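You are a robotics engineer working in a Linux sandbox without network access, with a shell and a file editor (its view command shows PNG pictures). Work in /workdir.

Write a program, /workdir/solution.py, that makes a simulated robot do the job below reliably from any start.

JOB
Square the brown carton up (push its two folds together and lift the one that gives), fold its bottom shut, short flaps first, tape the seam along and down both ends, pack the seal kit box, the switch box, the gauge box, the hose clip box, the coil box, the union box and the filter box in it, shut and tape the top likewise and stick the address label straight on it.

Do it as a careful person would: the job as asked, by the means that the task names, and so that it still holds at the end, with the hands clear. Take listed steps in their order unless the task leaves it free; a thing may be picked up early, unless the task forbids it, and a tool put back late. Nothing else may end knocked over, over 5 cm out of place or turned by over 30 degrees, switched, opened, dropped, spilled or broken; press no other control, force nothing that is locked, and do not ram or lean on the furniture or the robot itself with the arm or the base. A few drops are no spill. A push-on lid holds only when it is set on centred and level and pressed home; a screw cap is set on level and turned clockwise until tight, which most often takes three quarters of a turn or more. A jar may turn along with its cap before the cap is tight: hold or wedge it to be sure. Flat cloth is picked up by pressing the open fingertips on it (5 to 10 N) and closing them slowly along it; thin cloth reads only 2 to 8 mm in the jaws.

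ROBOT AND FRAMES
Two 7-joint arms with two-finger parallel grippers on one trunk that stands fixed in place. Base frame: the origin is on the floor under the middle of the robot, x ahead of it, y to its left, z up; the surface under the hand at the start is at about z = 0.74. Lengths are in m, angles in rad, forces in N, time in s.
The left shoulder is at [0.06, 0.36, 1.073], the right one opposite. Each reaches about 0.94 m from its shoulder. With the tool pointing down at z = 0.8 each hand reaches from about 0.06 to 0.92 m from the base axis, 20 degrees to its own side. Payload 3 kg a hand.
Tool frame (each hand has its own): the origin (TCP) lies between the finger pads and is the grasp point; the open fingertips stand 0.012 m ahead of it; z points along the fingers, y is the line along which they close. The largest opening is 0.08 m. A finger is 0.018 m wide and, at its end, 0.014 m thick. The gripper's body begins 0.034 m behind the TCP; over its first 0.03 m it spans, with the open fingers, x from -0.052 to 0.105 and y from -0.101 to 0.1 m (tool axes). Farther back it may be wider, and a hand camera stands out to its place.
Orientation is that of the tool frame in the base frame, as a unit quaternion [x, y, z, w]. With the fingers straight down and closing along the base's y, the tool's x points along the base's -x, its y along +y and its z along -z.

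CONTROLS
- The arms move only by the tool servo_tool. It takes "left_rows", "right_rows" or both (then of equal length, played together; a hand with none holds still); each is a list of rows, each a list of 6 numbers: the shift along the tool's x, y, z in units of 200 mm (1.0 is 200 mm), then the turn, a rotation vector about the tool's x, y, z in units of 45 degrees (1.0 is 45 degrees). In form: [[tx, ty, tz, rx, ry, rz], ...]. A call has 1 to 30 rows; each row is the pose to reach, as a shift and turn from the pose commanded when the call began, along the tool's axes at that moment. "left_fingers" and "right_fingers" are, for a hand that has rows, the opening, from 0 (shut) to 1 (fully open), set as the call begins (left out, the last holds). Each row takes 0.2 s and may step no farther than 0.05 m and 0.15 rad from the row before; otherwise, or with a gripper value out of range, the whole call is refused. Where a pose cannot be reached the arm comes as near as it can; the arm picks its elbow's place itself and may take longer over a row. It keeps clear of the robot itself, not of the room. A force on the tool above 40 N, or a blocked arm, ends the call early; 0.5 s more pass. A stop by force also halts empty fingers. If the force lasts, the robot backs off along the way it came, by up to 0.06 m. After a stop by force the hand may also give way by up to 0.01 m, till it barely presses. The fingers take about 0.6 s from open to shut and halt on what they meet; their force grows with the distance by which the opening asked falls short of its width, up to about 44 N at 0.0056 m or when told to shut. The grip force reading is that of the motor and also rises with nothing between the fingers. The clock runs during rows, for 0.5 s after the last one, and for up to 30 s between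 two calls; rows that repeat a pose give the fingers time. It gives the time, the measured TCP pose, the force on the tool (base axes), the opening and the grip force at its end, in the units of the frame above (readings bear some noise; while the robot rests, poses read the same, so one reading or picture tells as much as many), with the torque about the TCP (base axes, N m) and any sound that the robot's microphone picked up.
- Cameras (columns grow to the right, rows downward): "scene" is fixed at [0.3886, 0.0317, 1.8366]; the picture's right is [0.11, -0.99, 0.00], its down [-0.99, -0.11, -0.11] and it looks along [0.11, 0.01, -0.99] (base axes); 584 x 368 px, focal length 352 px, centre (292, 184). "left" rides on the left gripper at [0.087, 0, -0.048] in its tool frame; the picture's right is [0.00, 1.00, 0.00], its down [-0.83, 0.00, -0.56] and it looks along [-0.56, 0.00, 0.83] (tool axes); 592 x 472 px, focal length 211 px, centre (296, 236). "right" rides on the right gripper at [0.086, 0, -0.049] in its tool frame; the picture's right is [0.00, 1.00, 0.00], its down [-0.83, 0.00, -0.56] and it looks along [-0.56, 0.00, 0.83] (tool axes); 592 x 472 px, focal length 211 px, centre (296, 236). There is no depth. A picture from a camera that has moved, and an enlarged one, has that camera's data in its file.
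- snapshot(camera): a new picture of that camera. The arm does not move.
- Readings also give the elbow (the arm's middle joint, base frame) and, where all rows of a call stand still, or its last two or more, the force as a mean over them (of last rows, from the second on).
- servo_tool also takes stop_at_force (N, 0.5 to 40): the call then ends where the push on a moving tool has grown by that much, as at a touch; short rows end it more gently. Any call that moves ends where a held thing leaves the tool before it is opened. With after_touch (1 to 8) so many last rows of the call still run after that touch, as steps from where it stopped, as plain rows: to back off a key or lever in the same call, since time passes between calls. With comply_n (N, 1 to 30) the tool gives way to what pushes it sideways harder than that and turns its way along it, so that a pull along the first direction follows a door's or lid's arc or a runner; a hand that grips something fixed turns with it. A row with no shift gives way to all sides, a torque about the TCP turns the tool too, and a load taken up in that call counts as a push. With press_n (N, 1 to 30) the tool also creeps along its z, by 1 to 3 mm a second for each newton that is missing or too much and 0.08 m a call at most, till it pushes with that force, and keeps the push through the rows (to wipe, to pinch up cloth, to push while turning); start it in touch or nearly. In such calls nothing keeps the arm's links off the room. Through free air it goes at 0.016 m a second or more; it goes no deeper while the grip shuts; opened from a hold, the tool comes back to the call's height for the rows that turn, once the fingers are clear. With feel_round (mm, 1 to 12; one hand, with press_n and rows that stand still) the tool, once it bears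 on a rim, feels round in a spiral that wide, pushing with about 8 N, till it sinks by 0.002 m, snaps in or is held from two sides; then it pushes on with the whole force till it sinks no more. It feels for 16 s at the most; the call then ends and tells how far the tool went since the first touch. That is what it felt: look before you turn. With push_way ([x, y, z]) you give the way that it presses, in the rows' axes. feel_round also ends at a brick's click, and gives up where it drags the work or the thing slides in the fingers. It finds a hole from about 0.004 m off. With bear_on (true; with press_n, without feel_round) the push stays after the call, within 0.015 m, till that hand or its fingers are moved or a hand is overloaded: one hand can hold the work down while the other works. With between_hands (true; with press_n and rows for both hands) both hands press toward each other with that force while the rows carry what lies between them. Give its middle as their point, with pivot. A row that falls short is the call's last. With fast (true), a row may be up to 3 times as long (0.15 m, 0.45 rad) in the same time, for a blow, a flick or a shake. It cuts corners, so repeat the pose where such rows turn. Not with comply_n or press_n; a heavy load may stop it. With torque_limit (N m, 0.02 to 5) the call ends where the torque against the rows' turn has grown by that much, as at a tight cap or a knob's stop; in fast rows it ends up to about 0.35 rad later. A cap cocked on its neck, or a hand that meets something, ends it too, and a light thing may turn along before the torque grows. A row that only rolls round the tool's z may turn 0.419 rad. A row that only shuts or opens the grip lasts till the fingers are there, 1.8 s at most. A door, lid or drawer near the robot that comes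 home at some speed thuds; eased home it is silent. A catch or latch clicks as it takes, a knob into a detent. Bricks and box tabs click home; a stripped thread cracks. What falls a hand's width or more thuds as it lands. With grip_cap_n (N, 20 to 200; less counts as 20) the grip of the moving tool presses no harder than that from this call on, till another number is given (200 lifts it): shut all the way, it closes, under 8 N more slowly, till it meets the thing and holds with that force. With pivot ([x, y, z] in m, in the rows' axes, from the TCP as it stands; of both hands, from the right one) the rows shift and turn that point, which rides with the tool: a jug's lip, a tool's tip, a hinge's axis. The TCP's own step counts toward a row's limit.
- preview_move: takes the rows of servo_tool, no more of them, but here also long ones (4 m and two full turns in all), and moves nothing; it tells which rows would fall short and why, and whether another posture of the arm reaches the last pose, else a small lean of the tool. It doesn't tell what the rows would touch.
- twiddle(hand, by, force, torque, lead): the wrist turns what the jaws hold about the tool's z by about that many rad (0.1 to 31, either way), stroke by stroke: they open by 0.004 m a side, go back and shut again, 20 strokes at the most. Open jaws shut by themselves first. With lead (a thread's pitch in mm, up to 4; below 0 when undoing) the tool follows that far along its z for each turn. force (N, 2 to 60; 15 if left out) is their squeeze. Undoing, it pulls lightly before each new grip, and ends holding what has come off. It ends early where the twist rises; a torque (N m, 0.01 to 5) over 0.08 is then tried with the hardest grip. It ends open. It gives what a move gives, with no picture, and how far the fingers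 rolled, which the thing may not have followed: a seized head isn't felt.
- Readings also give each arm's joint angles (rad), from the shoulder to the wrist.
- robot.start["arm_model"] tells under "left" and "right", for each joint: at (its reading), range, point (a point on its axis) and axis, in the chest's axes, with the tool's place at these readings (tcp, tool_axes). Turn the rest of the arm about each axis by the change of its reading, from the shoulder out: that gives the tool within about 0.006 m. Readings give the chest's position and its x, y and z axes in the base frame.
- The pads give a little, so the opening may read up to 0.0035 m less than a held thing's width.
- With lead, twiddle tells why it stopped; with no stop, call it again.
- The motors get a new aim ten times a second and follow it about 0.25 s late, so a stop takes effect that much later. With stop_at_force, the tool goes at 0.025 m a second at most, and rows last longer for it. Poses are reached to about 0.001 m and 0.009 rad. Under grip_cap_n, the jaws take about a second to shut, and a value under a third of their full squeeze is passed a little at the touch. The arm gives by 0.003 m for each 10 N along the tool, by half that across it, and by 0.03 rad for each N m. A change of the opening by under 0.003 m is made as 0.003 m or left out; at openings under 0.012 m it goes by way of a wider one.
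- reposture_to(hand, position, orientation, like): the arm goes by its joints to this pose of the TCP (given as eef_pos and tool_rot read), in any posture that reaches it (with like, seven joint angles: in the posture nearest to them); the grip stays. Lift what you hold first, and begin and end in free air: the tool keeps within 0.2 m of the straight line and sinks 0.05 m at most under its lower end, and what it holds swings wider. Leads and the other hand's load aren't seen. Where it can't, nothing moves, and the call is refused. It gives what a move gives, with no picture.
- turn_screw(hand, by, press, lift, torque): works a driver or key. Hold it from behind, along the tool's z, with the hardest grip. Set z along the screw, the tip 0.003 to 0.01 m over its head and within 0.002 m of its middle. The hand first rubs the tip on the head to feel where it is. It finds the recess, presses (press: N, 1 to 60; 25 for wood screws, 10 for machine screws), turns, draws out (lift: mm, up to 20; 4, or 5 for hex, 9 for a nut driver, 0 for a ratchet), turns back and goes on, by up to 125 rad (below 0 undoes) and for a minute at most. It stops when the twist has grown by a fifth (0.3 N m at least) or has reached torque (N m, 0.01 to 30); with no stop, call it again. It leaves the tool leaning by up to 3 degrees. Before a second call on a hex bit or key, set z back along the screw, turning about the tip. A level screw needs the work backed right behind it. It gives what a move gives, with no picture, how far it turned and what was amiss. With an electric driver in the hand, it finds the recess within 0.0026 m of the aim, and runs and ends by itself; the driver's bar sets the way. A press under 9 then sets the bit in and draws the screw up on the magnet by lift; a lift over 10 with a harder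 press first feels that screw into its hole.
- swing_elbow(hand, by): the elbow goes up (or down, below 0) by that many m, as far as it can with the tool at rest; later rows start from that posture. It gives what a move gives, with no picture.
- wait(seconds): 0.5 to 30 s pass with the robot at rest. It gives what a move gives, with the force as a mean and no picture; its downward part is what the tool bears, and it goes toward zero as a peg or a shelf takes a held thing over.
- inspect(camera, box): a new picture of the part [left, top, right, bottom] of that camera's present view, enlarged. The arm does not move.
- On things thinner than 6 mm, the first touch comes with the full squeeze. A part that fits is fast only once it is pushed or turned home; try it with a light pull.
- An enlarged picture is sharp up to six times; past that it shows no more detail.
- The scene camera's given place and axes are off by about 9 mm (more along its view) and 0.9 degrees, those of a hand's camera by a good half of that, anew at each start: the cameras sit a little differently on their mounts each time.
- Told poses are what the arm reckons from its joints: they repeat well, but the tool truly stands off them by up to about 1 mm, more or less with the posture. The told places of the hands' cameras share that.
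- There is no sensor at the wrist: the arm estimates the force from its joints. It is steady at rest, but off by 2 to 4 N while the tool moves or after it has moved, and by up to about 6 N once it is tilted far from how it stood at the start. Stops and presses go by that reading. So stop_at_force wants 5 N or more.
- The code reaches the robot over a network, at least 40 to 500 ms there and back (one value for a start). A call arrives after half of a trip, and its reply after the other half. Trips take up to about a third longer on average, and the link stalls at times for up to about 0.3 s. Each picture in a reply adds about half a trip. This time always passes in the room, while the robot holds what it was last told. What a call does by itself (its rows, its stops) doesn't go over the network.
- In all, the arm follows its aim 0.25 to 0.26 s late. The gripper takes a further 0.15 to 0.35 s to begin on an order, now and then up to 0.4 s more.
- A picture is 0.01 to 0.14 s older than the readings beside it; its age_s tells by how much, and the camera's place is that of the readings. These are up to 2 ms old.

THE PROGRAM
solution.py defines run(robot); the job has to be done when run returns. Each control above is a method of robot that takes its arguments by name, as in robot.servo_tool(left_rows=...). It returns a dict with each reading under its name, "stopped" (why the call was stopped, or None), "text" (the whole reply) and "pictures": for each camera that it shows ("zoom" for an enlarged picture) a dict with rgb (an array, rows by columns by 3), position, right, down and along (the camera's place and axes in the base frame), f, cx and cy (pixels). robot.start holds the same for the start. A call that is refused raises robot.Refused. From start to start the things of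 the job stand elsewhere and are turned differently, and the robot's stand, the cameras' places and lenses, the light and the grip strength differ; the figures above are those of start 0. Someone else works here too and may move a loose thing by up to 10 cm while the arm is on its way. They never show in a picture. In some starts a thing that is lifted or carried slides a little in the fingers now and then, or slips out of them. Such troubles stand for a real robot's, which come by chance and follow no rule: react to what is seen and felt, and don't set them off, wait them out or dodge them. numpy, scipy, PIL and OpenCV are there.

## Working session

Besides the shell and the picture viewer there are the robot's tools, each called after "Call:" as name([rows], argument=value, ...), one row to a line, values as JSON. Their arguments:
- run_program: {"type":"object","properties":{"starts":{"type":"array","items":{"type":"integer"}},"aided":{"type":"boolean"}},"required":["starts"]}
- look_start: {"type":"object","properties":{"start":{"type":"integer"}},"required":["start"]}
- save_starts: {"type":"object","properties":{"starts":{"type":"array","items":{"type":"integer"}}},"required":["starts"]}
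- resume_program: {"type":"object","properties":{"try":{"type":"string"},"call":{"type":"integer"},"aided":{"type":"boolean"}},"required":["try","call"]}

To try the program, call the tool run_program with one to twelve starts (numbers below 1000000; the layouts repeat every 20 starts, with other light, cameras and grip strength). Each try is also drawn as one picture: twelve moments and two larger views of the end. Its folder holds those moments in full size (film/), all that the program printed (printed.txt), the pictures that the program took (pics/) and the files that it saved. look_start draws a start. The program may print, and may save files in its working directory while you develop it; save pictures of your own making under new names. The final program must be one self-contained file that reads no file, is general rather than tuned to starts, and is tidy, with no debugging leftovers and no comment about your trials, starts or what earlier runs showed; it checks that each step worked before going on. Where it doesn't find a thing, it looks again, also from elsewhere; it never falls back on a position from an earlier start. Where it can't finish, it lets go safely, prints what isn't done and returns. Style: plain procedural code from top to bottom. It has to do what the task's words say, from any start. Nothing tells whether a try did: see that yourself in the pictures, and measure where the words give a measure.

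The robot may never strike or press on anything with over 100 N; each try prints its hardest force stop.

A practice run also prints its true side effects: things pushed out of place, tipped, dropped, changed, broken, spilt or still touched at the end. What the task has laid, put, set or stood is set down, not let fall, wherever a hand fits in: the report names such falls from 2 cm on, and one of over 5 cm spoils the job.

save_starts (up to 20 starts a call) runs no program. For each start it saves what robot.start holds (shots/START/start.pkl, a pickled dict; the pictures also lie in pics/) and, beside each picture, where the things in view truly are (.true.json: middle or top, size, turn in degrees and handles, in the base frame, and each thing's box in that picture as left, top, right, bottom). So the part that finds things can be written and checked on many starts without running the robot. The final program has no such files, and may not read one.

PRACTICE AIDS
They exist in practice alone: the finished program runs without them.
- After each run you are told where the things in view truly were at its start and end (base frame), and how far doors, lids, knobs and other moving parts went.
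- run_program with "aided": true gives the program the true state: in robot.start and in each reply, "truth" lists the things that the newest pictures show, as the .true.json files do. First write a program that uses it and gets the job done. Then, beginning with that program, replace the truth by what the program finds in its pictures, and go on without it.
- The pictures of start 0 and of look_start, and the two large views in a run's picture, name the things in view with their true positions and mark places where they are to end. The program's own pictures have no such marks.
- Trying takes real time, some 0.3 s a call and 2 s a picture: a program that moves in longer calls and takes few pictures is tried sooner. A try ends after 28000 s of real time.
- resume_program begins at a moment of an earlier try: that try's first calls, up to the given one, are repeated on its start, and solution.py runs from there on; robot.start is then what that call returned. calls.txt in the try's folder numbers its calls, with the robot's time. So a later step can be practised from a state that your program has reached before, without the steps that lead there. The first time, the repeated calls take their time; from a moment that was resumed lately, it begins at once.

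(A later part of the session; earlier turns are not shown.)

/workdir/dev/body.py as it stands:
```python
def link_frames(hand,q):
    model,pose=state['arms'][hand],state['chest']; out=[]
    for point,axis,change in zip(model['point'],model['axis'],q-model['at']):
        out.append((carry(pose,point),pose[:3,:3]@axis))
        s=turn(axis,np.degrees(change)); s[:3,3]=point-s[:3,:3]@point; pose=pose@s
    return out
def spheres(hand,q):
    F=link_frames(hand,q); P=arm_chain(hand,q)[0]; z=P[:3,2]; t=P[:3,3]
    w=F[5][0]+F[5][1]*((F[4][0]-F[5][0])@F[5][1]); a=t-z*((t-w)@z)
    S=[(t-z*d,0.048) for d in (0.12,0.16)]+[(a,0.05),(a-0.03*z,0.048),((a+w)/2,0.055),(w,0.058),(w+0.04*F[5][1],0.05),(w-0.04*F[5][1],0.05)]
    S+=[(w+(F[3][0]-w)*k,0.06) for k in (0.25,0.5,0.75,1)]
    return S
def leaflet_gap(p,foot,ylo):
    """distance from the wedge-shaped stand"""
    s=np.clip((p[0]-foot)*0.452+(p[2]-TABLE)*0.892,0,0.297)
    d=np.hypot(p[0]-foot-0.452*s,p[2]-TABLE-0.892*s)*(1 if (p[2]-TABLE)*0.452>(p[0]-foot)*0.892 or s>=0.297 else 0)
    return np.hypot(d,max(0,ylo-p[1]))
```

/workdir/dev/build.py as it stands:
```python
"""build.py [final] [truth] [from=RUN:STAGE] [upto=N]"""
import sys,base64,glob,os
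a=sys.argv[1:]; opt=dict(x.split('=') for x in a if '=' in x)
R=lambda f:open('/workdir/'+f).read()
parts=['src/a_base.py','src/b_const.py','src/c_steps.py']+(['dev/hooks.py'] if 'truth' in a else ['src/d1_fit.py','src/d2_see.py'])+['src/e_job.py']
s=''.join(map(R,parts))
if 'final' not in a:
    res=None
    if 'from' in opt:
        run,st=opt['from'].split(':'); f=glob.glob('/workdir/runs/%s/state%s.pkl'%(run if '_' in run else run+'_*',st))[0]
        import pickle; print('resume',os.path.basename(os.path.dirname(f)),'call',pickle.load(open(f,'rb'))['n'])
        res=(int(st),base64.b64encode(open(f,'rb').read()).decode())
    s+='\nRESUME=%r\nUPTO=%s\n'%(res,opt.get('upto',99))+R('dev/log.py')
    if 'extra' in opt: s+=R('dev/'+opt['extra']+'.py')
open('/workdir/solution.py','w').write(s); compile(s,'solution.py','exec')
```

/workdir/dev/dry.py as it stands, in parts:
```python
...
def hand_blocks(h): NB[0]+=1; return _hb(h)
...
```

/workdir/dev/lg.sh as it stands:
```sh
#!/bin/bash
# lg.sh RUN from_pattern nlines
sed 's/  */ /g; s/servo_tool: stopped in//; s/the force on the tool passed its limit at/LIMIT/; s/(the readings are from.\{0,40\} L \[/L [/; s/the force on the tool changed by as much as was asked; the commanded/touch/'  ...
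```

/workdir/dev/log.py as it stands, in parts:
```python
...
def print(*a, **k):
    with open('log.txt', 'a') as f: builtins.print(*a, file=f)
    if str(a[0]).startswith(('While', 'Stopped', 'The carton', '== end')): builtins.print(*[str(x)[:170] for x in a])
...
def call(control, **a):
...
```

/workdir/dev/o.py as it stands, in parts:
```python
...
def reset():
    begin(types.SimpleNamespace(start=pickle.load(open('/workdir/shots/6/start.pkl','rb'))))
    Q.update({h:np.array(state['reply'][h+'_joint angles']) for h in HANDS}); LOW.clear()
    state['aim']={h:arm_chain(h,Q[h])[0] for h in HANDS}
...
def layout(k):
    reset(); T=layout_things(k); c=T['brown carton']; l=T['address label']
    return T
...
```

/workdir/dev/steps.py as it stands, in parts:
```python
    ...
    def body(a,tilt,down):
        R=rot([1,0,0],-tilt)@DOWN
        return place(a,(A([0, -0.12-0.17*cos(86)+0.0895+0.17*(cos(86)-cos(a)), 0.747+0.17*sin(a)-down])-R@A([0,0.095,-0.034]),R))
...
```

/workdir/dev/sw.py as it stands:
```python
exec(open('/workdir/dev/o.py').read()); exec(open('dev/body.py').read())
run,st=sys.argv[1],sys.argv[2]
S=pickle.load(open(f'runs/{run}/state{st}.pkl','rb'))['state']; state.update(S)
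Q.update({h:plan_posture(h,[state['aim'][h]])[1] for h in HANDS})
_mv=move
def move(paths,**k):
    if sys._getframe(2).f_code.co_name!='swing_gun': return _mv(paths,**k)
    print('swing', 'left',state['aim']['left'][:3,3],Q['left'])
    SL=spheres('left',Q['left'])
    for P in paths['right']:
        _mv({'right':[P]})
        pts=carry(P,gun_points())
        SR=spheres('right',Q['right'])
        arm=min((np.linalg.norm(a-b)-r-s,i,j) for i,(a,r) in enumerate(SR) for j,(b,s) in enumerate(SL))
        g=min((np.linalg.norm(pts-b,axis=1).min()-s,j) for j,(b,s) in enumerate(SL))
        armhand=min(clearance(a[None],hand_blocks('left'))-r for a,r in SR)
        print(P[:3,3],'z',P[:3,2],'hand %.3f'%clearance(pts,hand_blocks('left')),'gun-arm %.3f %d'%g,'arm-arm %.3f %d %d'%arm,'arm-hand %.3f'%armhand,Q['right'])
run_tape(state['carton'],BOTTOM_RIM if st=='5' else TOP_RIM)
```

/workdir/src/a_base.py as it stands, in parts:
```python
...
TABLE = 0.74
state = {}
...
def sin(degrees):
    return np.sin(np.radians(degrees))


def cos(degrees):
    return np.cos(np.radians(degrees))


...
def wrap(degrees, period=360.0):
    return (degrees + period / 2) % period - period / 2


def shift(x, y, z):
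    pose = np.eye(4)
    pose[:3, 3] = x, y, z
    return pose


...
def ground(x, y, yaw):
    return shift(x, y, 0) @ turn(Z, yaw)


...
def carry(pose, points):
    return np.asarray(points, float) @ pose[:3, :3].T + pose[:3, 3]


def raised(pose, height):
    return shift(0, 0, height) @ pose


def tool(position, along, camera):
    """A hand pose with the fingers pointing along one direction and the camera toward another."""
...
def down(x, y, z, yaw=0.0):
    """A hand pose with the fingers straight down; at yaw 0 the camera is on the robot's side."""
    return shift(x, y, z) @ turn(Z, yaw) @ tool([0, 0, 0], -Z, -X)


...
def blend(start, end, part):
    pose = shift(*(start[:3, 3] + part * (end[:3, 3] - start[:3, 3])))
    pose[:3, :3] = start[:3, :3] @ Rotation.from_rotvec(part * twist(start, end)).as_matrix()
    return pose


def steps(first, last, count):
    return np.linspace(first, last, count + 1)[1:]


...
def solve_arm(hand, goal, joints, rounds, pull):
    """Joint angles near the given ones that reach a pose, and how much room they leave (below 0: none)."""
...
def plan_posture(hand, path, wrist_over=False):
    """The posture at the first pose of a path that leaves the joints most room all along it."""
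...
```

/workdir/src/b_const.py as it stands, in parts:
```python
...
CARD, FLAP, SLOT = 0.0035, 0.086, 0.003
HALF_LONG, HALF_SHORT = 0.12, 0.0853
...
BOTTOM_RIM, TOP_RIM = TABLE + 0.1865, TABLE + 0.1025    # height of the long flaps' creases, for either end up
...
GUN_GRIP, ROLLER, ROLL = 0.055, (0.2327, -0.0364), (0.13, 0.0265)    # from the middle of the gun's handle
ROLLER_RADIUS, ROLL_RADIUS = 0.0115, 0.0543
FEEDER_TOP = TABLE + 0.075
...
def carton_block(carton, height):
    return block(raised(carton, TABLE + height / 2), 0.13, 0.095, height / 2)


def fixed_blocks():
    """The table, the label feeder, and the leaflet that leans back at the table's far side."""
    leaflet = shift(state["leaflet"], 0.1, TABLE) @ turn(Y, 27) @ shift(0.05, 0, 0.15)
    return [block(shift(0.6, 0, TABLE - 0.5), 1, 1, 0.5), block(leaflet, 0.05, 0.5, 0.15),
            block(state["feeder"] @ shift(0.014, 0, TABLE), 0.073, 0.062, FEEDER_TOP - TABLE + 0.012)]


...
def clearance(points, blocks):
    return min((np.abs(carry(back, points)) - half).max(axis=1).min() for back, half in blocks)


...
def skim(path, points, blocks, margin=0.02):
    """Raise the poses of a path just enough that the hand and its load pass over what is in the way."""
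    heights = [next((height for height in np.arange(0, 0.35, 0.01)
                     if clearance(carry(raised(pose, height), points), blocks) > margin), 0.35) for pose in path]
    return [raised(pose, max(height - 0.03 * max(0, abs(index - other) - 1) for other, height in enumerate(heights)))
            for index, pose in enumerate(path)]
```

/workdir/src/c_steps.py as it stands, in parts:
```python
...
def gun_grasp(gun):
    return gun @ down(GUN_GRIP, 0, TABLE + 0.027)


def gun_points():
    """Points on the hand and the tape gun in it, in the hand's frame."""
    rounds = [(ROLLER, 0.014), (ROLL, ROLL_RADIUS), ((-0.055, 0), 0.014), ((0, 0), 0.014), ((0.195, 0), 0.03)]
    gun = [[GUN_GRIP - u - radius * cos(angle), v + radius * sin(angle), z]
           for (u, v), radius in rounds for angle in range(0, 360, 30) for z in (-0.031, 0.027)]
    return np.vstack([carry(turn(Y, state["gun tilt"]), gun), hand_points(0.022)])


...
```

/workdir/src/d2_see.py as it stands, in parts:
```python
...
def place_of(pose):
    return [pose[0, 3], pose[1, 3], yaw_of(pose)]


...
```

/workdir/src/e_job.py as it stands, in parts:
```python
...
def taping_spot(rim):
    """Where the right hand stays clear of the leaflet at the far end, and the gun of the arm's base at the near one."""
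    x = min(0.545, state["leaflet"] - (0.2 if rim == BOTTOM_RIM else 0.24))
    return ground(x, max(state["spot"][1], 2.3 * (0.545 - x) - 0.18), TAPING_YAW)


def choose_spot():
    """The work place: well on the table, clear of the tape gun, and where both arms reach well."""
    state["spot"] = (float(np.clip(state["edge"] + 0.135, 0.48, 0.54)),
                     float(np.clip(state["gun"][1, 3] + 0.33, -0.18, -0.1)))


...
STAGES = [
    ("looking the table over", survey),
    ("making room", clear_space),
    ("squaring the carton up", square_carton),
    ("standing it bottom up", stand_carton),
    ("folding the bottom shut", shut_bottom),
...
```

```bash
cd /workdir && cat > dev/x1.py <<'E'

def swing_gun_dbg(end):
    builtins.print('tilt',state['gun tilt'],state['gun level'])
    raise SystemExit
def stage_dbg():
    builtins.print(state['reply']['text'][:1500])
    for c in ('left','right','scene'): call('snapshot',camera=c)
    raise SystemExit
STAGES[:]=[('x',stage_dbg)]
E
python3 dev/build.py from=082_start2:5 extra=x1
```

```text
resume 082_start2 call 109
```

Call:
resume_program(try="082_start2", call=123, aided=true)

```text
start 2: the program ran to its end; ended at 275 s after 3 calls; force stops 0; side effects: spares carton back bottom is still touched; spares carton front bottom is still touched; pk gun is still touched; picture: runs/084_start2/film.png
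truly, at the start (base frame, m): brown carton middle [0.61, -0.165, 0.742], turned -90.0 degrees; seal kit box middle [0.75, 0.207, 0.752], turned 98.0 degrees; brown carton inside top [0.565, -0.165, 0.828], turned -90.0 degrees; switch box middle [0.662, 0.228, 0.754], turned 31.0 degrees; gauge box middle [0.791, 0.05, 0.758], turned -62.0 degrees; hose clip box middle [0.628, 0.133, 0.755], turned -119.0 degrees; coil box middle [0.621, 0.024, 0.76], turned 15.0 degrees; union box middle [0.802, -0.033, 0.753], turned -156.0 degrees; filter box middle [0.555, 0.226, 0.759], turned -21.0 degrees; address label middle [0.84, -0.45, 0.815], turned -90.0 degrees; brown carton back wall middle [0.61, -0.335, 0.752], turned to 178.0 degrees (shut 90.0, open 0.0); brown carton back bottom flap middle [0.516, -0.335, 0.752], turned to 0.0 degrees (shut 90.0, open 0.0); brown carton right bottom flap middle [0.52, -0.37, 0.745], turned to -0.0 degrees (shut 90.0, open 0.0); brown carton back top flap middle [0.704, -0.335, 0.752], turned to 0.0 degrees (shut 90.0, open 0.0); brown carton front bottom flap middle [0.516, -0.165, 0.742], turned to 0.0 degrees (shut 90.0, open 0.0); blue tape gun middle [0.629, -0.603, 0.769], turned 5.0 degrees
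truly, at the end (base frame, m): brown carton middle [0.506, -0.101, 0.876], turned -151.0 degrees; seal kit box middle [0.75, 0.207, 0.752], turned 98.0 degrees; brown carton inside top [0.547, -0.177, 0.921], turned -151.0 degrees; switch box middle [0.662, 0.228, 0.754], turned 31.0 degrees; union box middle [0.474, 0.148, 0.753], turned -156.0 degrees; filter box middle [0.555, 0.226, 0.759], turned -21.0 degrees; address label middle [0.84, -0.45, 0.815], turned -90.0 degrees; brown carton right bottom flap middle [0.477, -0.217, 0.923], turned to 90.0 degrees (shut 90.0, open 0.0); blue tape gun middle [0.74, -0.075, 1.125], turned -142.0 degrees; brown carton right wall middle [0.439, -0.237, 0.876], turned to 88.5 degrees (shut 90.0, open 0.0); brown carton back bottom flap middle [0.565, -0.218, 0.928], turned to 89.2 degrees (shut 90.0, open 0.0); brown carton front bottom flap middle [0.526, -0.139, 0.927], turned to 90.3 degrees (shut 90.0, open 0.0); brown carton back wall middle [0.586, -0.255, 0.876], turned to 91.5 degrees (shut 90.0, open 0.0); brown carton right top flap middle [0.439, -0.237, 0.786], turned to 0.0 degrees (shut 90.0, open 0.0); brown carton left bottom flap middle [0.614, -0.14, 0.923], turned to 90.0 degrees (shut 90.0, open 0.0); brown carton back top flap middle [0.585, -0.255, 0.783], turned to 0.6 degrees (shut 90.0, open 0.0)
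truly, parts that move: brown carton back wall turns from 90 (shut) to 0 (open) degrees: 178 at the start, 91.5 to 178 on the way, 91.5 at the end; brown carton back bottom flap turns from 90 (shut) to 0 (open) degrees: 0 at the start, 0 to 89.2 on the way, 89.2 at the end; brown carton right bottom flap turns from 90 (shut) to 0 (open) degrees: -0 at the start, -0 to 90 on the way, 90 at the end; brown carton back top flap turns from 90 (shut) to 0 (open) degrees: 0 at the start, 0 to 0.6 on the way, 0.6 at the end; brown carton front bottom flap turns from 90 (shut) to 0 (open) degrees: 0 at the start, 0 to 90.3 on the way, 90.3 at the end; brown carton right wall turns from 90 (shut) to 0 (open) degrees: 88.5 at the start, 88.5 to 88.5 on the way, 88.5 at the end; brown carton left bottom flap turns from 90 (shut) to 0 (open) degrees: 89.3 at the start, 89.3 to 90 on the way, 90 at the end; brown carton left wall turns from 90 (shut) to 0 (open) degrees: 88.5 at the start, 88.5 to 88.5 on the way, 88.5 at the end
t: 274.7
left_eef_pos: [0.4771, -0.2197, 0.9416]
left_tool_rot: [-0.249, 0.969, -0.005, 0.001]
left_ft_force: [0.1, -2.0, 12.6]
left_wrist_torque: [0.12, -0.07, -0.07]
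left_gripper_width: 0.0791
left_grasp_force: 0.1
left_joint angles: [1.021, 0.637, -0.093, 1.489, 0.066, 1.009, 1.412]
left_elbow: [0.199, 0.1479, 1.278]
right_eef_pos: [0.7256, -0.0813, 1.1638]
right_tool_rot: [-0.37, -0.604, -0.349, 0.614]
right_ft_force: [-3.1, 0.2, -0.4]
right_wrist_torque: [-0.99, -0.25, -0.38]
right_gripper_width: 0.022
right_grasp_force: 37.9
right_joint angles: [-0.093, 0.942, 0.368, 0.902, 1.192, 1.866, 1.361]
right_elbow: [0.3619, -0.3578, 1.196]
right joints allow a turn about the tool's z of: [0.698, -5.061]
chest position: [0.0, 0.0, 1.0728]
chest axes: [[1.0, -0.0001, 0.0], [0.0001, 1.0, 0.0], [0.0, 0.0, 1.0]]
== end: call 112 t=275
```

```bash
cd /workdir && ls runs/083_start2/film; cat >> dev/sw.py <<'E'
E
python3 - <<'E'
import sys; sys.argv=['x','082_start2','5']
src=open('/workdir/dev/sw.py').read()
src=src.replace("print(P[:3,3],'z'","loc=carry(np.linalg.inv(state['aim']['left']),pts); k=np.argmin([clearance(p[None],hand_blocks('left')) for p in pts]); print(k,np.round(loc[k],3).tolist(),np.round(gun_points()[k],3).tolist()) if 0.66<P[0,3]<0.7 and P[2,3]>1 else 0;0 and print(P[:3,3],'z'")
exec(src)
E
python3 - <<'E'
import cv2,glob,numpy as np
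f=sorted(glob.glob('/workdir/runs/083_start2/film/*'))
im=[cv2.imread(x) for x in f[7:10]]; print(im[0].shape)
cv2.imwrite('/tmp/a.png',np.hstack([cv2.resize(i[40:330,200:480],None,fx=1.7,fy=1.7,interpolation=cv2.INTER_CUBIC) for i in im]))
E
```

```text
00_0s.png
01_18s.png
02_32s.png
03_50s.png
04_70s.png
05_104s.png
06_121s.png
07_144s.png
08_175s.png
09_211s.png
10_242s.png
11_280s.png
swing left [ 0.48 -0.22  0.93] [ 1.08  0.65 -0.17  1.49  0.12  1.01  1.39]
89 [-0.07, -0.138, -0.122] [0.062, -0.012, 0.027]
61 [-0.082, -0.083, -0.17] [0.124, 0.0, 0.027]
65 [-0.102, -0.072, -0.21] [0.117, -0.012, 0.027]
158 [-0.09, -0.172, -0.171] [0.0, -0.1, -0.034]
148 [-0.111, -0.149, -0.176] [-0.016, -0.1, -0.034]
swing left [ 0.53 -0.11  0.93] [ 0.88  0.38 -0.09  2.05  0.38  0.36 -0.6 ]
(400, 640, 3)
```

View /tmp/a.png

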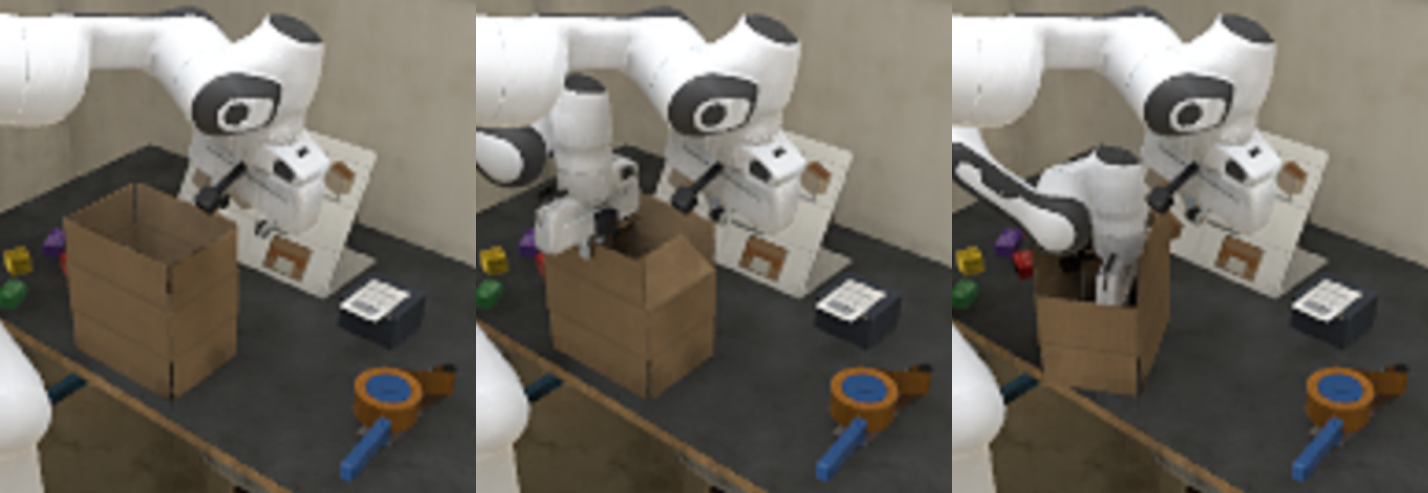

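```bash
cd /workdir && dev/lg.sh 082_start1 'stage 8' 16 230; echo; dev/lg.sh 082_start3 'stage 9' 14 260; grep -h "table\| gun \[" runs/082_start1/log.txt runs/082_start3/log.txt runs/082_start2/log.txt| head; ls runs/082_start3 | tail -32 | head -14 | tr '\n' ' '
```

```text
== stage 8 folding the top shut: call 346 t=704
 carton upright [ 0.479 -0.08 -89.701] rack 89.6 [ 0. -1. -0. -0.] share 0.94 err [-85.9 -1.7] -0.7
 carton upright [ 0.48 -0.08 -89.722] rack 89.9 [90. 90. 0. -1.] share 0.97 err [-86.1 -0.9] 0.3
 carton upright [ 0.539 -0.082 29.057] rack 89.9 [90. 62. -1. -0.] share 0.89 err [-42. 74.2] 0.1
 carton upright [ 0.539 -0.084 30.849] rack 90.0 [90. 88. 50. 54.] share 0.88 err [-43.9 73.5] -0.2
== stage 9 taping the top: call 398 t=836
 gun [ 0.39 -0.478 4.675] err [ 0.8 -0.6] -0.3
 gun tilt 4.3
 gun tilt 3.5
 call 419 t=871  row 5 (right hand): touch L [0.4722, -0.126, 0.8572] [2.6, -2.5, 1.4] R [0.6753, -0.0044, 1.0349] [0.3, -8.4, -1.0]
 gun tilt 4.2
 call 434 t=921  row 5 (right hand): touch L [0.5204, -0.0097, 0.8597] [-1.0, -0.9, 3.2] R [0.4436, -0.4717, 0.7679] [-2.0, -0.9, -2.6]
 carton upright [ 0.543 -0.084 30.973] rack 90.3 [84. 90. 88. 90.] share 0.91 err [-44.3 73.3] -0.0
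 tape True
== stage 10 sticking the label on: call 446 t=938
 call 451 t=947  row 5 (right hand): LIMIT 40 N L [0.4697, 0.0388, 0.8513] [2.6, 0.2, 1.1] R [0.6177, -0.2071, 0.855] [2.8, -7.7, 2.4]
 carton upright [ 0.542 -0.084 31.001] rack 90.2 [84. 90. 88. 85.] share 0.92 err [-44.5 73. ] 0.0

== stage 9 taping the top: call 363 t=774
 gun [ 0.435 -0.584 3.881] err [-0.3 -0.4] 0.9
 call 385 t=812  row 3 (right hand): touch L [0.466, -0.1262, 0.857] [1.5, 0.8, 1.6] R [0.666, 0.0014, 1.0373] [4.0, 1.1, -0.4]
 call 400 t=863  row 5 (right hand): touch L [0.5137, -0.0091, 0.8596] [-0.7, 1.0, 2.9] R [0.4892, -0.5799, 0.7674] [4.4, 0.4, -0.9]
 carton upright [ 0.537 -0.082 32.323] rack 91.1 [90. 90. 87. 86.] share 0.93 err [-49.2 71.6] 0.3
 tape True
== stage 10 sticking the label on: call 412 t=880
 carton upright [ 0.48 -0.081 -15.024] rack 91.5 [90. 90. 84. 86.] share 0.99 err [19.2 83.1] -0.0
 label [ 0.777 -0.44 16.294] err [-0.8 -0.1] 0.3
 call 436 ASTRAY ('right', array([ 0.525, -0.185, 0.97 ]), array([ 0.481, -0.127, 0.975]), [1.208, 0.229, -0.614, 2.175, 2.452, -0.438, -3.328])
 call 438 ASTRAY ('right', array([ 0.51 , -0.184, 1.044]), array([ 0.511, -0.183, 1.07 ]), [1.78, 0.154, -1.237, 2.103, 2.702, -0.574, -3.641])
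 call 441 ASTRAY ('left', array([ 0.487, -0.056, 0.907]), array([ 0.487, -0.055, 1.005]), [1.529, 0.497, -0.794, 2.021, 0.483, 0.819, 1.765])
 carton upright [ 0.471 -0.067 -8.609] rack 91.6 [90. 90. 84. 86.] share 0.92 err [ 9.8 84.7] 0.4
 label on carton False [ 0.359 -0.323 24.902]
 carton upright [ 0.479 -0.08 -15.168] rack 91.1 [83. 90. 85. 85.] share 0.96 err [20.5 83.2] 0.8
== stage 0 looking the table over: call 0 t=0
    table 0.2720000000000001 0.596000000000001 0.7800000000000005 spot (0.48, -0.14683320997398192)
     gun [ 0.387 -0.479  4.929] err [ 0.1 -0.6] -0.1
     gun [ 0.39  -0.478  4.675] err [ 0.8 -0.6] -0.3
== stage 0 looking the table over: call 0 t=0
    table 0.3200000000000001 0.45600000000000085 0.7760000000000005 spot (0.48, -0.18)
     gun [ 0.434 -0.585  3.461] err [-1.1  0.1] 0.5
     gun [ 0.435 -0.584  3.881] err [-0.3 -0.4] 0.9
== stage 0 looking the table over: call 0 t=0
    table 0.4120000000000002 0.44800000000000084 0.8720000000000006 spot (0.54, -0.18)
v462_seelabel_right.pkl v464_seelabel_right.pkl v466_seelabel_right.pkl v468_seelabel_right.pkl v472_seecarton_left.pkl v473_seecarton_right.pkl v474_seelabeloncarton_left.pkl v475_seelabeloncarton_right.pkl v477_seelabel_right.pkl v479_seelabel_right.pkl v481_seelabel_right.pkl v483_seelabel_right.pkl v485_seecarton_left.pkl v486_seecarton_right.pkl 
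```

```bash
cd /workdir && cat dev/dry.py | head -50; cat > dev/lab.py <<'E'
exec(open('/workdir/dev/o.py').read())
print(state['arms']['right']['range'].T)
def pinch(label,cam,back=0,height=0):
    return label@tool([-0.034-back,0,FEEDER_TOP+0.018+height],[cos(40),0,-sin(40)],cam*Y)@shift(0,0,-0.012)
def over(carton,cam,x,height,y=-0.044):
    return carton@tool([x-0.015,y,TOP_RIM+CARD+height],[cos(60),0,-sin(60)],cam*Y)@shift(0,0,-0.034)
for c in ((0.545,-0.08,30),(0.48,-0.03,30),(0.51,-0.08,30),(0.48,-0.08,-15),(0.54,-0.08,-15)):
    C=ground(*c)
    for cam in (1,-1):
        r,q=plan_posture('right',[over(C,cam,0.045,0.16),over(C,cam,0.045,0.07),over(C,cam,0,0),over(C,cam,-0.04,0.03),over(C,cam,-0.04,0.15)],True)
        print(c,cam,'%.2f'%r,q)
for k in range(20):
    T=layout(k); l=T['address label']; L=ground(*l['centre'][:2],wrap(l['yaw']+90,180)); out=[]
    for cam in (1,-1):
        r,q=plan_posture('right',[pinch(L,cam,0.03,0.08),pinch(L,cam,0.03),pinch(L,cam),pinch(L,cam,0,0.16)],True)
        out+=['%.2f'%r,q]
    print(k,np.array(place_of(L)),*out)
E
python3 dev/lab.py
```

```text
exec(open('/workdir/dev/o.py').read())
_allT=pickle.load(open('dev/truth20.pkl','rb'))
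OFF={1:(-.1,0),3:(0,-.15),4:(0,0),5:(-.1,-.05),8:(-.05,0),9:(0,-.1),10:(-.09,-.117),11:(-.1,-.1),12:(.05,0),13:(-.1,0),15:(0,-.1),16:(-.05,0),18:(-.05,0),19:(0,-.1)}
def setup(k):
    reset(); T=_allT[k]; c=T.get('brown carton'); l=T.get('address label'); g=T.get('blue tape gun')
    h=g['handles'][0] if g else np.add([0.487,-0.478],OFF[k])
    dx,dy=h[0]-0.487,h[1]+0.478
    state.update(edge=0.364+dx,side=0.592+dy,leaflet=0.824+dx,gun=ground(h[0],h[1],g['yaw'] if g else 5),lie='lying',rack=FLAT_RACK,flaps=np.zeros(4))
    state['carton']=ground(*c['centre'][:2],c['yaw']+90)
    state['label']=state['feeder']=ground(*l['centre'][:2],l['yaw']+90) if l else ground(0.79+dx,-0.3+dy,0)
    state['boxes']={n:ground(*T[n]['centre'][:2],T[n]['yaw']) for n in BOXES if n in T}
    if 'leaflet' in T: state['leaflet']=T['leaflet']['centre'][0]-0.094
    if k==10: state.update(edge=0.272,side=0.5)
    if k==1: state.update(leaflet=0.78)
    choose_spot(); return T,g,l
def put(p,lie=None):
    state['carton']=p
    if lie: state['lie']=lie
_hb=hand_blocks; NB=[0]
def hand_blocks(h): NB[0]+=1; return _hb(h)
_sw=swing_gun
def swing_gun(e):
    NB[0]=0; _sw(e)
for k in map(int,sys.argv[1:]):
    T,g,l=setup(k); least=0.08
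    print('layout',k,'spot',np.round(state['spot'],3),'carton',np.array(place_of(state['carton'])),'label',np.array(place_of(state['label'])),len(state['boxes']),np.round([state['edge'],state['gun'][1,3]],2))
    def R(tag,f,*a):
        try: f(*a)
        except Failed as e: print('   FAILED',tag,e)
        rep('   '+tag,least)
    if len(state['boxes'])==7:
      for n in BOXES:
        if in_the_way(n,state['boxes'][n]):
            o=np.array(place_of(state['boxes'][n])); R('aside',move_aside,n,fixed_blocks()); print('   aside',n)
    park(); R('square',square_up,state['carton'],2.1,spot(0)); put(spot(0))
    R('stand',stand_up,spot(0),spot(0)); put(spot(90),'bottom up')
    R('shorts',fold_short_flaps,spot(90),BOTTOM_RIM,3); R('swivel',swivel,spot(90),taping_spot(BOTTOM_RIM),BOTTOM_RIM); put(taping_spot(BOTTOM_RIM))
    R('crease',crease_short_flaps,taping_spot(BOTTOM_RIM)); R('longs',fold_long_flaps,taping_spot(BOTTOM_RIM),BOTTOM_RIM); R('tape',run_tape,taping_spot(BOTTOM_RIM),BOTTOM_RIM)
    R('shift',shift_carton,taping_spot(BOTTOM_RIM),spot(0),BOTTOM_RIM); R('end',turn_on_end,spot(0),spot(0)); R('up',turn_upright,spot(0),spot(PACKING_YAW)); put(spot(PACKING_YAW),'upright')
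    for n in list(state['boxes']):
        state['box home']=0; o=state['boxes'][n]; R(n,pack_box,n)
        if o is not state['boxes'][n]: print('   LATE ASIDE',n); R(n,pack_box,n)
        del state['boxes'][n]
    state['spot']=state['spot'][0],-0.08; park()
    R('swivel2',swivel,state['carton'],spot(-90),TOP_RIM); R('shorts2',fold_short_flaps,spot(-90),TOP_RIM,3); FS=ground(max(taping_spot(TOP_RIM)[0,3],0.525),-0.08,28); R('swivel3',swivel,spot(90),FS,TOP_RIM); put(FS)
    R('longs2',fold_top_long_flaps,FS); put(FS@turn(Z,3))
    if not stands_at(taping_spot(TOP_RIM)): R('shiftT',shift_carton,state['carton'],taping_spot(TOP_RIM),TOP_RIM); put(taping_spot(TOP_RIM))
    R('tape2',run_tape,state['carton'],TOP_RIM)
    R('shift2',shift_carton,state['carton'],spot(LABEL_YAW),TOP_RIM); put(spot(LABEL_YAW))
    R('label',lay_label,spot(LABEL_YAW)); R('press',press_label,spot(LABEL_YAW)@shift(0,-0.044,0))
[[-2.86 -1.73 -2.86  0.1  -2.86 -0.58 -3.65]
 [ 2.86  1.73  2.86  3.04  2.86  3.12  2.08]]
(0.545, -0.08, 30) 1 0.12 [ 0.36 -0.04  0.09  2.42  0.15  0.24  1.37]
(0.545, -0.08, 30) -1 0.08 [ 0.97 -0.04 -0.52  2.42  0.08  0.24 -1.72]
(0.48, -0.03, 30) 1 -0.03 [ 0.22 -0.14  0.38  2.52  0.05  0.22  1.61]
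(0.48, -0.03, 30) -1 0.09 [ 1.55 -0.22 -1.02  2.49 -0.63  0.29 -1.04]
(0.51, -0.08, 30) 1 -0.03 [ 0.25 -0.13  0.24  2.52  0.19  0.23  1.37]
(0.51, -0.08, 30) -1 -0.02 [ 0.36 -0.13  0.13  2.52  0.15  0.23 -1.74]
(0.48, -0.08, -15) 1 0.30 [ 0.58 -0.27 -0.01  2.57 -0.72  0.6  -3.33]
(0.48, -0.08, -15) -1 0.30 [ 0.53 -0.27  0.04  2.57 -0.7   0.59 -0.2 ]
(0.54, -0.08, -15) 1 0.24 [ 0.48 -0.12  0.01  2.42 -0.7   0.56 -3.41]
(0.54, -0.08, -15) -1 0.36 [ 0.32 -0.12  0.17  2.42 -0.67  0.55 -0.28]
0 [ 0.82 -0.34 -2.  ] 0.08 [-0.22  0.53  0.19  1.81 -2.47  0.08 -2.33] 0.32 [ 1.16  1.01 -1.14  1.96  2.22  0.44 -2.96]
1 [ 0.71 -0.28 15.  ] 0.20 [ 0.61  0.28 -0.47  2.23  2.51  0.26 -0.93] 0.30 [ 1.53  1.03 -1.39  2.38  2.35  0.83 -3.22]
2 [ 0.84 -0.45  0.  ] 0.14 [ 0.07  0.58 -0.12  1.74  2.2   0.08 -0.6 ] 0.41 [ 0.9   1.01 -1.14  1.89  2.19  0.62 -3.1 ]
3 [ 0.78 -0.44 16.  ] 0.36 [ 0.32  0.44 -0.49  2.05  1.97  0.48 -0.55] 0.16 [-1.04  0.69  0.79  2.22 -0.46 -0.29 -1.91]
4 [ 0.88 -0.3   5.  ] 0.14 [ 0.06  0.66 -0.03  1.93 -0.15 -0.33  1.69] 0.33 [ 0.98  1.01 -1.02  1.74  2.1   0.44 -2.97]
5 [ 0.69 -0.35  0.  ] -0.00 [ 0.88  0.31 -0.81  2.26  2.84  0.21 -1.04] 0.24 [ 1.55  1.06 -1.38  2.42  2.39  0.66 -3.07]
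6 [ 0.79 -0.3   0.  ] 0.12 [-0.15  0.46  0.18  1.9  -2.53  0.11 -2.23] 0.33 [ 1.29  1.01 -1.19  2.04  2.26  0.44 -2.97]
7 [ 0.84 -0.25  0.  ] 0.14 [ 0.12  0.59 -0.06  1.71 -2.2   0.04 -2.44] 0.24 [ 1.15  0.99 -1.02  1.8   2.09  0.28 -2.83]
8 [ 0.75 -0.28  8.  ] 0.08 [ 0.55  0.4  -0.4   2.03  2.7   0.15 -0.99] 0.32 [ 1.42  1.01 -1.29  2.21  2.32  0.63 -3.11]
9 [  0.82  -0.4  -25.  ] 0.25 [ 0.22  0.52 -0.3   1.88 -1.78  0.2  -2.56] 0.27 [ 0.17  0.51 -0.24  1.88 -1.79  0.22  0.57]
10 [  0.8   -0.36 -35.  ] 0.39 [ 0.31  0.47 -0.24  1.96 -1.52  0.44 -2.62] 0.45 [ 1.11  0.87 -1.07  2.11 -0.12 -0.02 -0.4 ]
11 [ 0.74 -0.36  8.  ] 0.18 [ 0.2   0.32 -0.18  2.12  2.52  0.2  -0.99] 0.33 [ 1.33  1.02 -1.35  2.3   2.32  0.8  -3.21]
12 [ 0.91 -0.31 -8.  ] 0.27 [ 0.46  0.8  -0.35  1.74  0.52 -0.2   1.48] 0.27 [ 0.46  0.8  -0.36  1.74  0.5  -0.2  -1.65]
13 [ 0.69 -0.3   0.  ] 0.00 [-0.04  0.21  0.11  2.25 -2.78  0.21 -1.89] 0.22 [ 1.52  0.79 -1.27  2.33  2.47  0.38 -3.29]
14 [  0.91  -0.21 -13.  ] 0.29 [ 0.28  0.77 -0.13  1.51 -1.34  0.26 -3.04] 0.45 [ 0.78  0.92 -0.71  1.65 -0.2  -0.01 -0.64]
15 [ 0.79 -0.4   0.  ] 0.13 [ 0.32  0.48 -0.32  1.91  2.53  0.12 -0.83] 0.38 [ 1.15  1.01 -1.24  2.09  2.28  0.62 -3.1 ]
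16 [  0.74  -0.26 -14.  ] 0.29 [ 0.35  0.34 -0.18  2.12 -1.99  0.3  -2.38] 0.30 [ 0.27  0.34 -0.1   2.12 -1.99  0.32  0.74]
17 [ 0.84 -0.25  0.  ] 0.14 [ 0.12  0.59 -0.06  1.71 -2.2   0.04 -2.44] 0.24 [ 1.15  0.99 -1.02  1.8   2.09  0.28 -2.83]
18 [  0.78  -0.32 -12.  ] 0.20 [ 0.2   0.42 -0.18  1.98 -2.18  0.18 -2.31] 0.23 [ 0.02  0.41  0.02  2.   -2.15  0.23  0.74]
19 [ 0.79 -0.4   0.  ] 0.13 [ 0.32  0.48 -0.32  1.91  2.53  0.12 -0.83] 0.38 [ 1.15  1.01 -1.24  2.09  2.28  0.62 -3.1 ]
```

```bash
cd /workdir && cat > dev/sw2.py <<'E'
exec(open('/workdir/dev/o.py').read()); exec(open('dev/body.py').read())
def case(gun,leaflet,rim,feeder):
    reset(); state.update(gun=ground(*gun,5),leaflet=leaflet,edge=gun[0]-0.123,feeder=ground(*feeder,0),lie='upright' if rim==TOP_RIM else 'bottom up'); state['gun tilt']=0
    choose_spot()
    if rim==TOP_RIM: state['spot']=state['spot'][0],-0.08
    C=state['carton']=taping_spot(rim); top=rim+CARD; e=HALF_LONG+CARD+ROLLER_RADIUS
    state['aim']['left']=C@down(-0.08,0,top+0.004)
    start=raised(gun_grasp(state['gun']),0.025)
    end=C@tool([e+0.025,0,top+0.04],Y,[-cos(92),0,sin(92)])@shift(ROLLER[0]-GUN_GRIP,-ROLLER[1],0)
    q0=plan_posture('right',[start])[1]; pts=gun_points(); cb=carton_block(C,top-TABLE); out=[]
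    for lead,bulge in ((1,0),(1,.04),(1.5,0),(1.5,.03),(2,0),(2,.03)):
        path=[]
        for part in steps(0,1,18):
            P=blend(start,end,1-(1-part)**lead); P[:3,3]=blend(start,end,part)[:3,3]+bulge*sin(180*part)**2*(X-Y); path.append(P)
        path=skim(path,pts,fixed_blocks()+[cb]); q=q0; room=9; lf=9
        for P in path:
            q,r=solve_arm('right',P,q,8,0.1); room=min(room,r)
        cl=clearance(np.vstack([carry(P,pts) for P in path[2:-2]]),hand_blocks('left'))
        out.append('%.3f/%.2f/%.2f'%(cl,room,max(P[2,3] for P in path)))
    print(gun,'B' if rim==BOTTOM_RIM else 'T',C[:2,3],*out)
for gun,lf,fd in (((.538,-.628),.872,(.86,-.45)),((.487,-.478),.824,(.81,-.3)),((.387,-.478),.78,(.73,-.28)),((.435,-.585),.776,(.8,-.44)),((.397,-.595),.728,(.82,-.37)),((.387,-.528),.724,(.71,-.35)),((.537,-.428),.874,(.86,-.25)),((.487,-.578),.824,(.81,-.4))):
    for rim in (BOTTOM_RIM,TOP_RIM): case(gun,lf,rim,fd)
E
python3 dev/sw2.py
```

```text
(0.538, -0.628) B [ 0.55 -0.18] 0.018/0.26/1.17 0.059/0.01/1.17 0.028/0.32/1.17 0.063/0.14/1.17 0.045/0.32/1.17 0.066/0.11/1.17
(0.538, -0.628) T [ 0.55 -0.08] 0.042/0.27/1.08 0.074/0.21/1.08 0.058/0.27/1.08 0.072/0.25/1.08 0.064/0.27/1.08 0.072/0.25/1.08
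(0.487, -0.478) B [ 0.55 -0.15] -0.006/0.29/1.17 0.022/0.24/1.17 -0.005/0.30/1.17 0.032/0.30/1.17 0.004/0.30/1.17 0.030/0.30/1.17
(0.487, -0.478) T [ 0.55 -0.08] 0.013/0.27/1.08 0.050/0.27/1.08 0.029/0.27/1.08 0.054/0.27/1.08 0.041/0.27/1.08 0.066/0.27/1.08
(0.387, -0.478) B [ 0.55 -0.15] -0.027/0.30/1.17 0.004/0.30/1.17 -0.014/0.30/1.17 0.016/0.30/1.17 -0.005/0.30/1.17 0.019/0.30/1.17
(0.387, -0.478) T [ 0.54 -0.08] -0.012/0.30/1.08 0.027/0.30/1.08 0.005/0.30/1.08 0.034/0.30/1.08 0.015/0.30/1.08 0.047/0.30/1.08
(0.435, -0.585) B [ 0.55 -0.18] -0.007/0.32/1.17 0.038/0.30/1.17 -0.001/0.32/1.17 0.039/0.32/1.17 0.019/0.32/1.17 0.044/0.32/1.17
(0.435, -0.585) T [ 0.54 -0.08] 0.017/0.32/1.08 0.053/0.32/1.08 0.033/0.32/1.08 0.059/0.32/1.08 0.044/0.32/1.08 0.060/0.32/1.08
(0.397, -0.595) B [ 0.53 -0.14] -0.004/0.39/1.17 0.029/0.39/1.17 0.015/0.39/1.17 0.035/0.39/1.17 0.028/0.39/1.17 0.049/0.39/1.17
(0.397, -0.595) T [ 0.49 -0.05] 0.026/0.45/1.08 0.054/0.45/1.08 0.042/0.45/1.08 0.067/0.45/1.08 0.054/0.45/1.08 0.067/0.45/1.08
(0.387, -0.528) B [ 0.52 -0.13] -0.007/0.40/1.17 0.031/0.40/1.17 0.007/0.40/1.17 0.037/0.40/1.17 0.019/0.40/1.17 0.049/0.40/1.17
(0.387, -0.528) T [ 0.48 -0.04] 0.016/0.42/1.08 0.048/0.42/1.08 0.036/0.45/1.08 0.057/0.45/1.08 0.047/0.45/1.08 0.058/0.45/1.08
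(0.537, -0.428) B [ 0.55 -0.1 ] -0.006/0.21/1.17 0.034/0.11/1.17 0.001/0.26/1.17 0.030/0.26/1.17 0.009/0.26/1.17 0.043/0.26/1.17
(0.537, -0.428) T [ 0.55 -0.08] 0.016/0.27/1.08 0.054/0.21/1.08 0.030/0.27/1.08 0.058/0.27/1.08 0.040/0.27/1.08 0.069/0.27/1.08
(0.487, -0.578) B [ 0.55 -0.18] 0.013/0.29/1.17 0.046/0.22/1.17 0.022/0.32/1.17 0.054/0.32/1.17 0.023/0.32/1.17 0.062/0.32/1.17
(0.487, -0.578) T [ 0.55 -0.08] 0.026/0.27/1.08 0.057/0.27/1.08 0.046/0.27/1.08 0.065/0.27/1.08 0.054/0.27/1.08 0.063/0.27/1.08
```

```bash
cd /workdir && python3 - <<'E'
s=open('dev/sw2.py').read()
s=s.replace("for lead,bulge in ((1,0),(1,.04),(1.5,0),(1.5,.03),(2,0),(2,.03)):","for lead,xl,yl,bulge in ((2,2,1,0),(2,3,1,0),(2,2,1.5,0),(2,3,1.5,0),(1.5,3,1.5,0),(2,3,2,0)):")
s=s.replace("P[:3,3]=blend(start,end,part)[:3,3]+bulge*sin(180*part)**2*(X-Y)","P[:3,3]=start[:3,3]+(end-start)[:3,3]*(1-(1-part)**xl,part**yl,part)")
s=s.replace("room=min(room,r)","room=min(room,r); lf=min(lf,min(leaflet_gap(c,leaflet,gun[1]+0.27)-rr for c,rr in spheres('right',q)))")
s=s.replace("'%.3f/%.2f/%.2f'%(cl,room,max(P[2,3] for P in path))","'%.3f/%.2f/%.2f'%(cl,room,lf)")
open('dev/sw2.py','w').write(s)
E
python3 dev/sw2.py
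```

```text
(0.538, -0.628) B [ 0.55 -0.18] 0.062/0.19/0.17 0.075/-0.01/0.16 0.082/-0.02/0.18 0.084/-0.03/0.18 0.087/-0.29/0.07 0.079/-0.29/0.06
(0.538, -0.628) T [ 0.55 -0.08] 0.075/0.27/0.12 0.078/0.10/0.11 0.077/-0.01/0.13 0.079/-0.03/0.12 0.080/-0.02/0.11 0.087/-0.20/0.06
(0.487, -0.478) B [ 0.55 -0.15] 0.031/0.30/0.16 0.048/0.22/0.16 0.067/0.30/0.16 0.077/0.10/0.16 0.064/0.01/0.16 0.081/-0.01/0.16
(0.487, -0.478) T [ 0.55 -0.08] 0.065/0.27/0.09 0.076/0.26/0.09 0.073/0.27/0.09 0.079/0.16/0.09 0.083/0.13/0.09 0.079/0.01/0.09
(0.387, -0.478) B [ 0.55 -0.15] 0.013/0.30/0.14 0.030/0.26/0.14 0.051/0.30/0.14 0.069/0.21/0.14 0.055/0.15/0.14 0.081/0.12/0.14
(0.387, -0.478) T [ 0.54 -0.08] 0.054/0.30/0.06 0.072/0.30/0.06 0.072/0.30/0.06 0.078/0.29/0.06 0.082/0.24/0.06 0.079/0.22/0.06
(0.435, -0.585) B [ 0.55 -0.18] 0.052/0.31/0.13 0.070/0.15/0.13 0.069/0.24/0.13 0.077/-0.28/-0.03 0.080/-0.02/0.12 0.078/-0.03/0.13
(0.435, -0.585) T [ 0.54 -0.08] 0.076/0.32/0.06 0.081/0.31/0.06 0.080/0.32/0.06 0.082/0.14/0.06 0.083/0.14/0.05 0.089/-0.01/0.05
(0.397, -0.595) B [ 0.53 -0.14] 0.042/0.39/0.09 0.072/0.34/0.07 0.080/0.39/0.09 0.085/0.21/0.08 0.087/0.20/0.09 0.080/-0.01/0.08
(0.397, -0.595) T [ 0.49 -0.05] 0.073/0.45/0.05 0.078/0.45/0.04 0.077/0.45/0.06 0.079/0.45/0.05 0.080/0.45/0.03 0.087/0.36/0.05
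(0.387, -0.528) B [ 0.52 -0.13] 0.052/0.40/0.12 0.065/0.37/0.11 0.069/0.40/0.12 0.078/0.31/0.10 0.081/0.29/0.10 0.079/0.21/0.12
(0.387, -0.528) T [ 0.48 -0.04] 0.074/0.45/0.06 0.080/0.45/0.06 0.081/0.45/0.06 0.083/0.45/0.06 0.085/0.45/0.06 0.087/0.44/0.06
(0.537, -0.428) B [ 0.55 -0.1 ] 0.031/0.26/0.20 0.043/0.23/0.20 0.058/0.26/0.20 0.069/0.19/0.20 0.065/0.14/0.20 0.081/0.09/0.20
(0.537, -0.428) T [ 0.55 -0.08] 0.059/0.27/0.14 0.070/0.24/0.14 0.076/0.27/0.14 0.078/0.20/0.14 0.079/0.16/0.14 0.084/0.11/0.14
(0.487, -0.578) B [ 0.55 -0.18] 0.058/0.28/0.15 0.072/0.05/0.15 0.073/0.15/0.15 0.079/-0.28/0.02 0.082/-0.02/0.15 0.079/-0.04/0.15
(0.487, -0.578) T [ 0.55 -0.08] 0.078/0.27/0.09 0.081/0.20/0.09 0.081/0.25/0.09 0.082/-0.01/0.09 0.084/-0.01/0.08 0.088/-0.03/0.09
```

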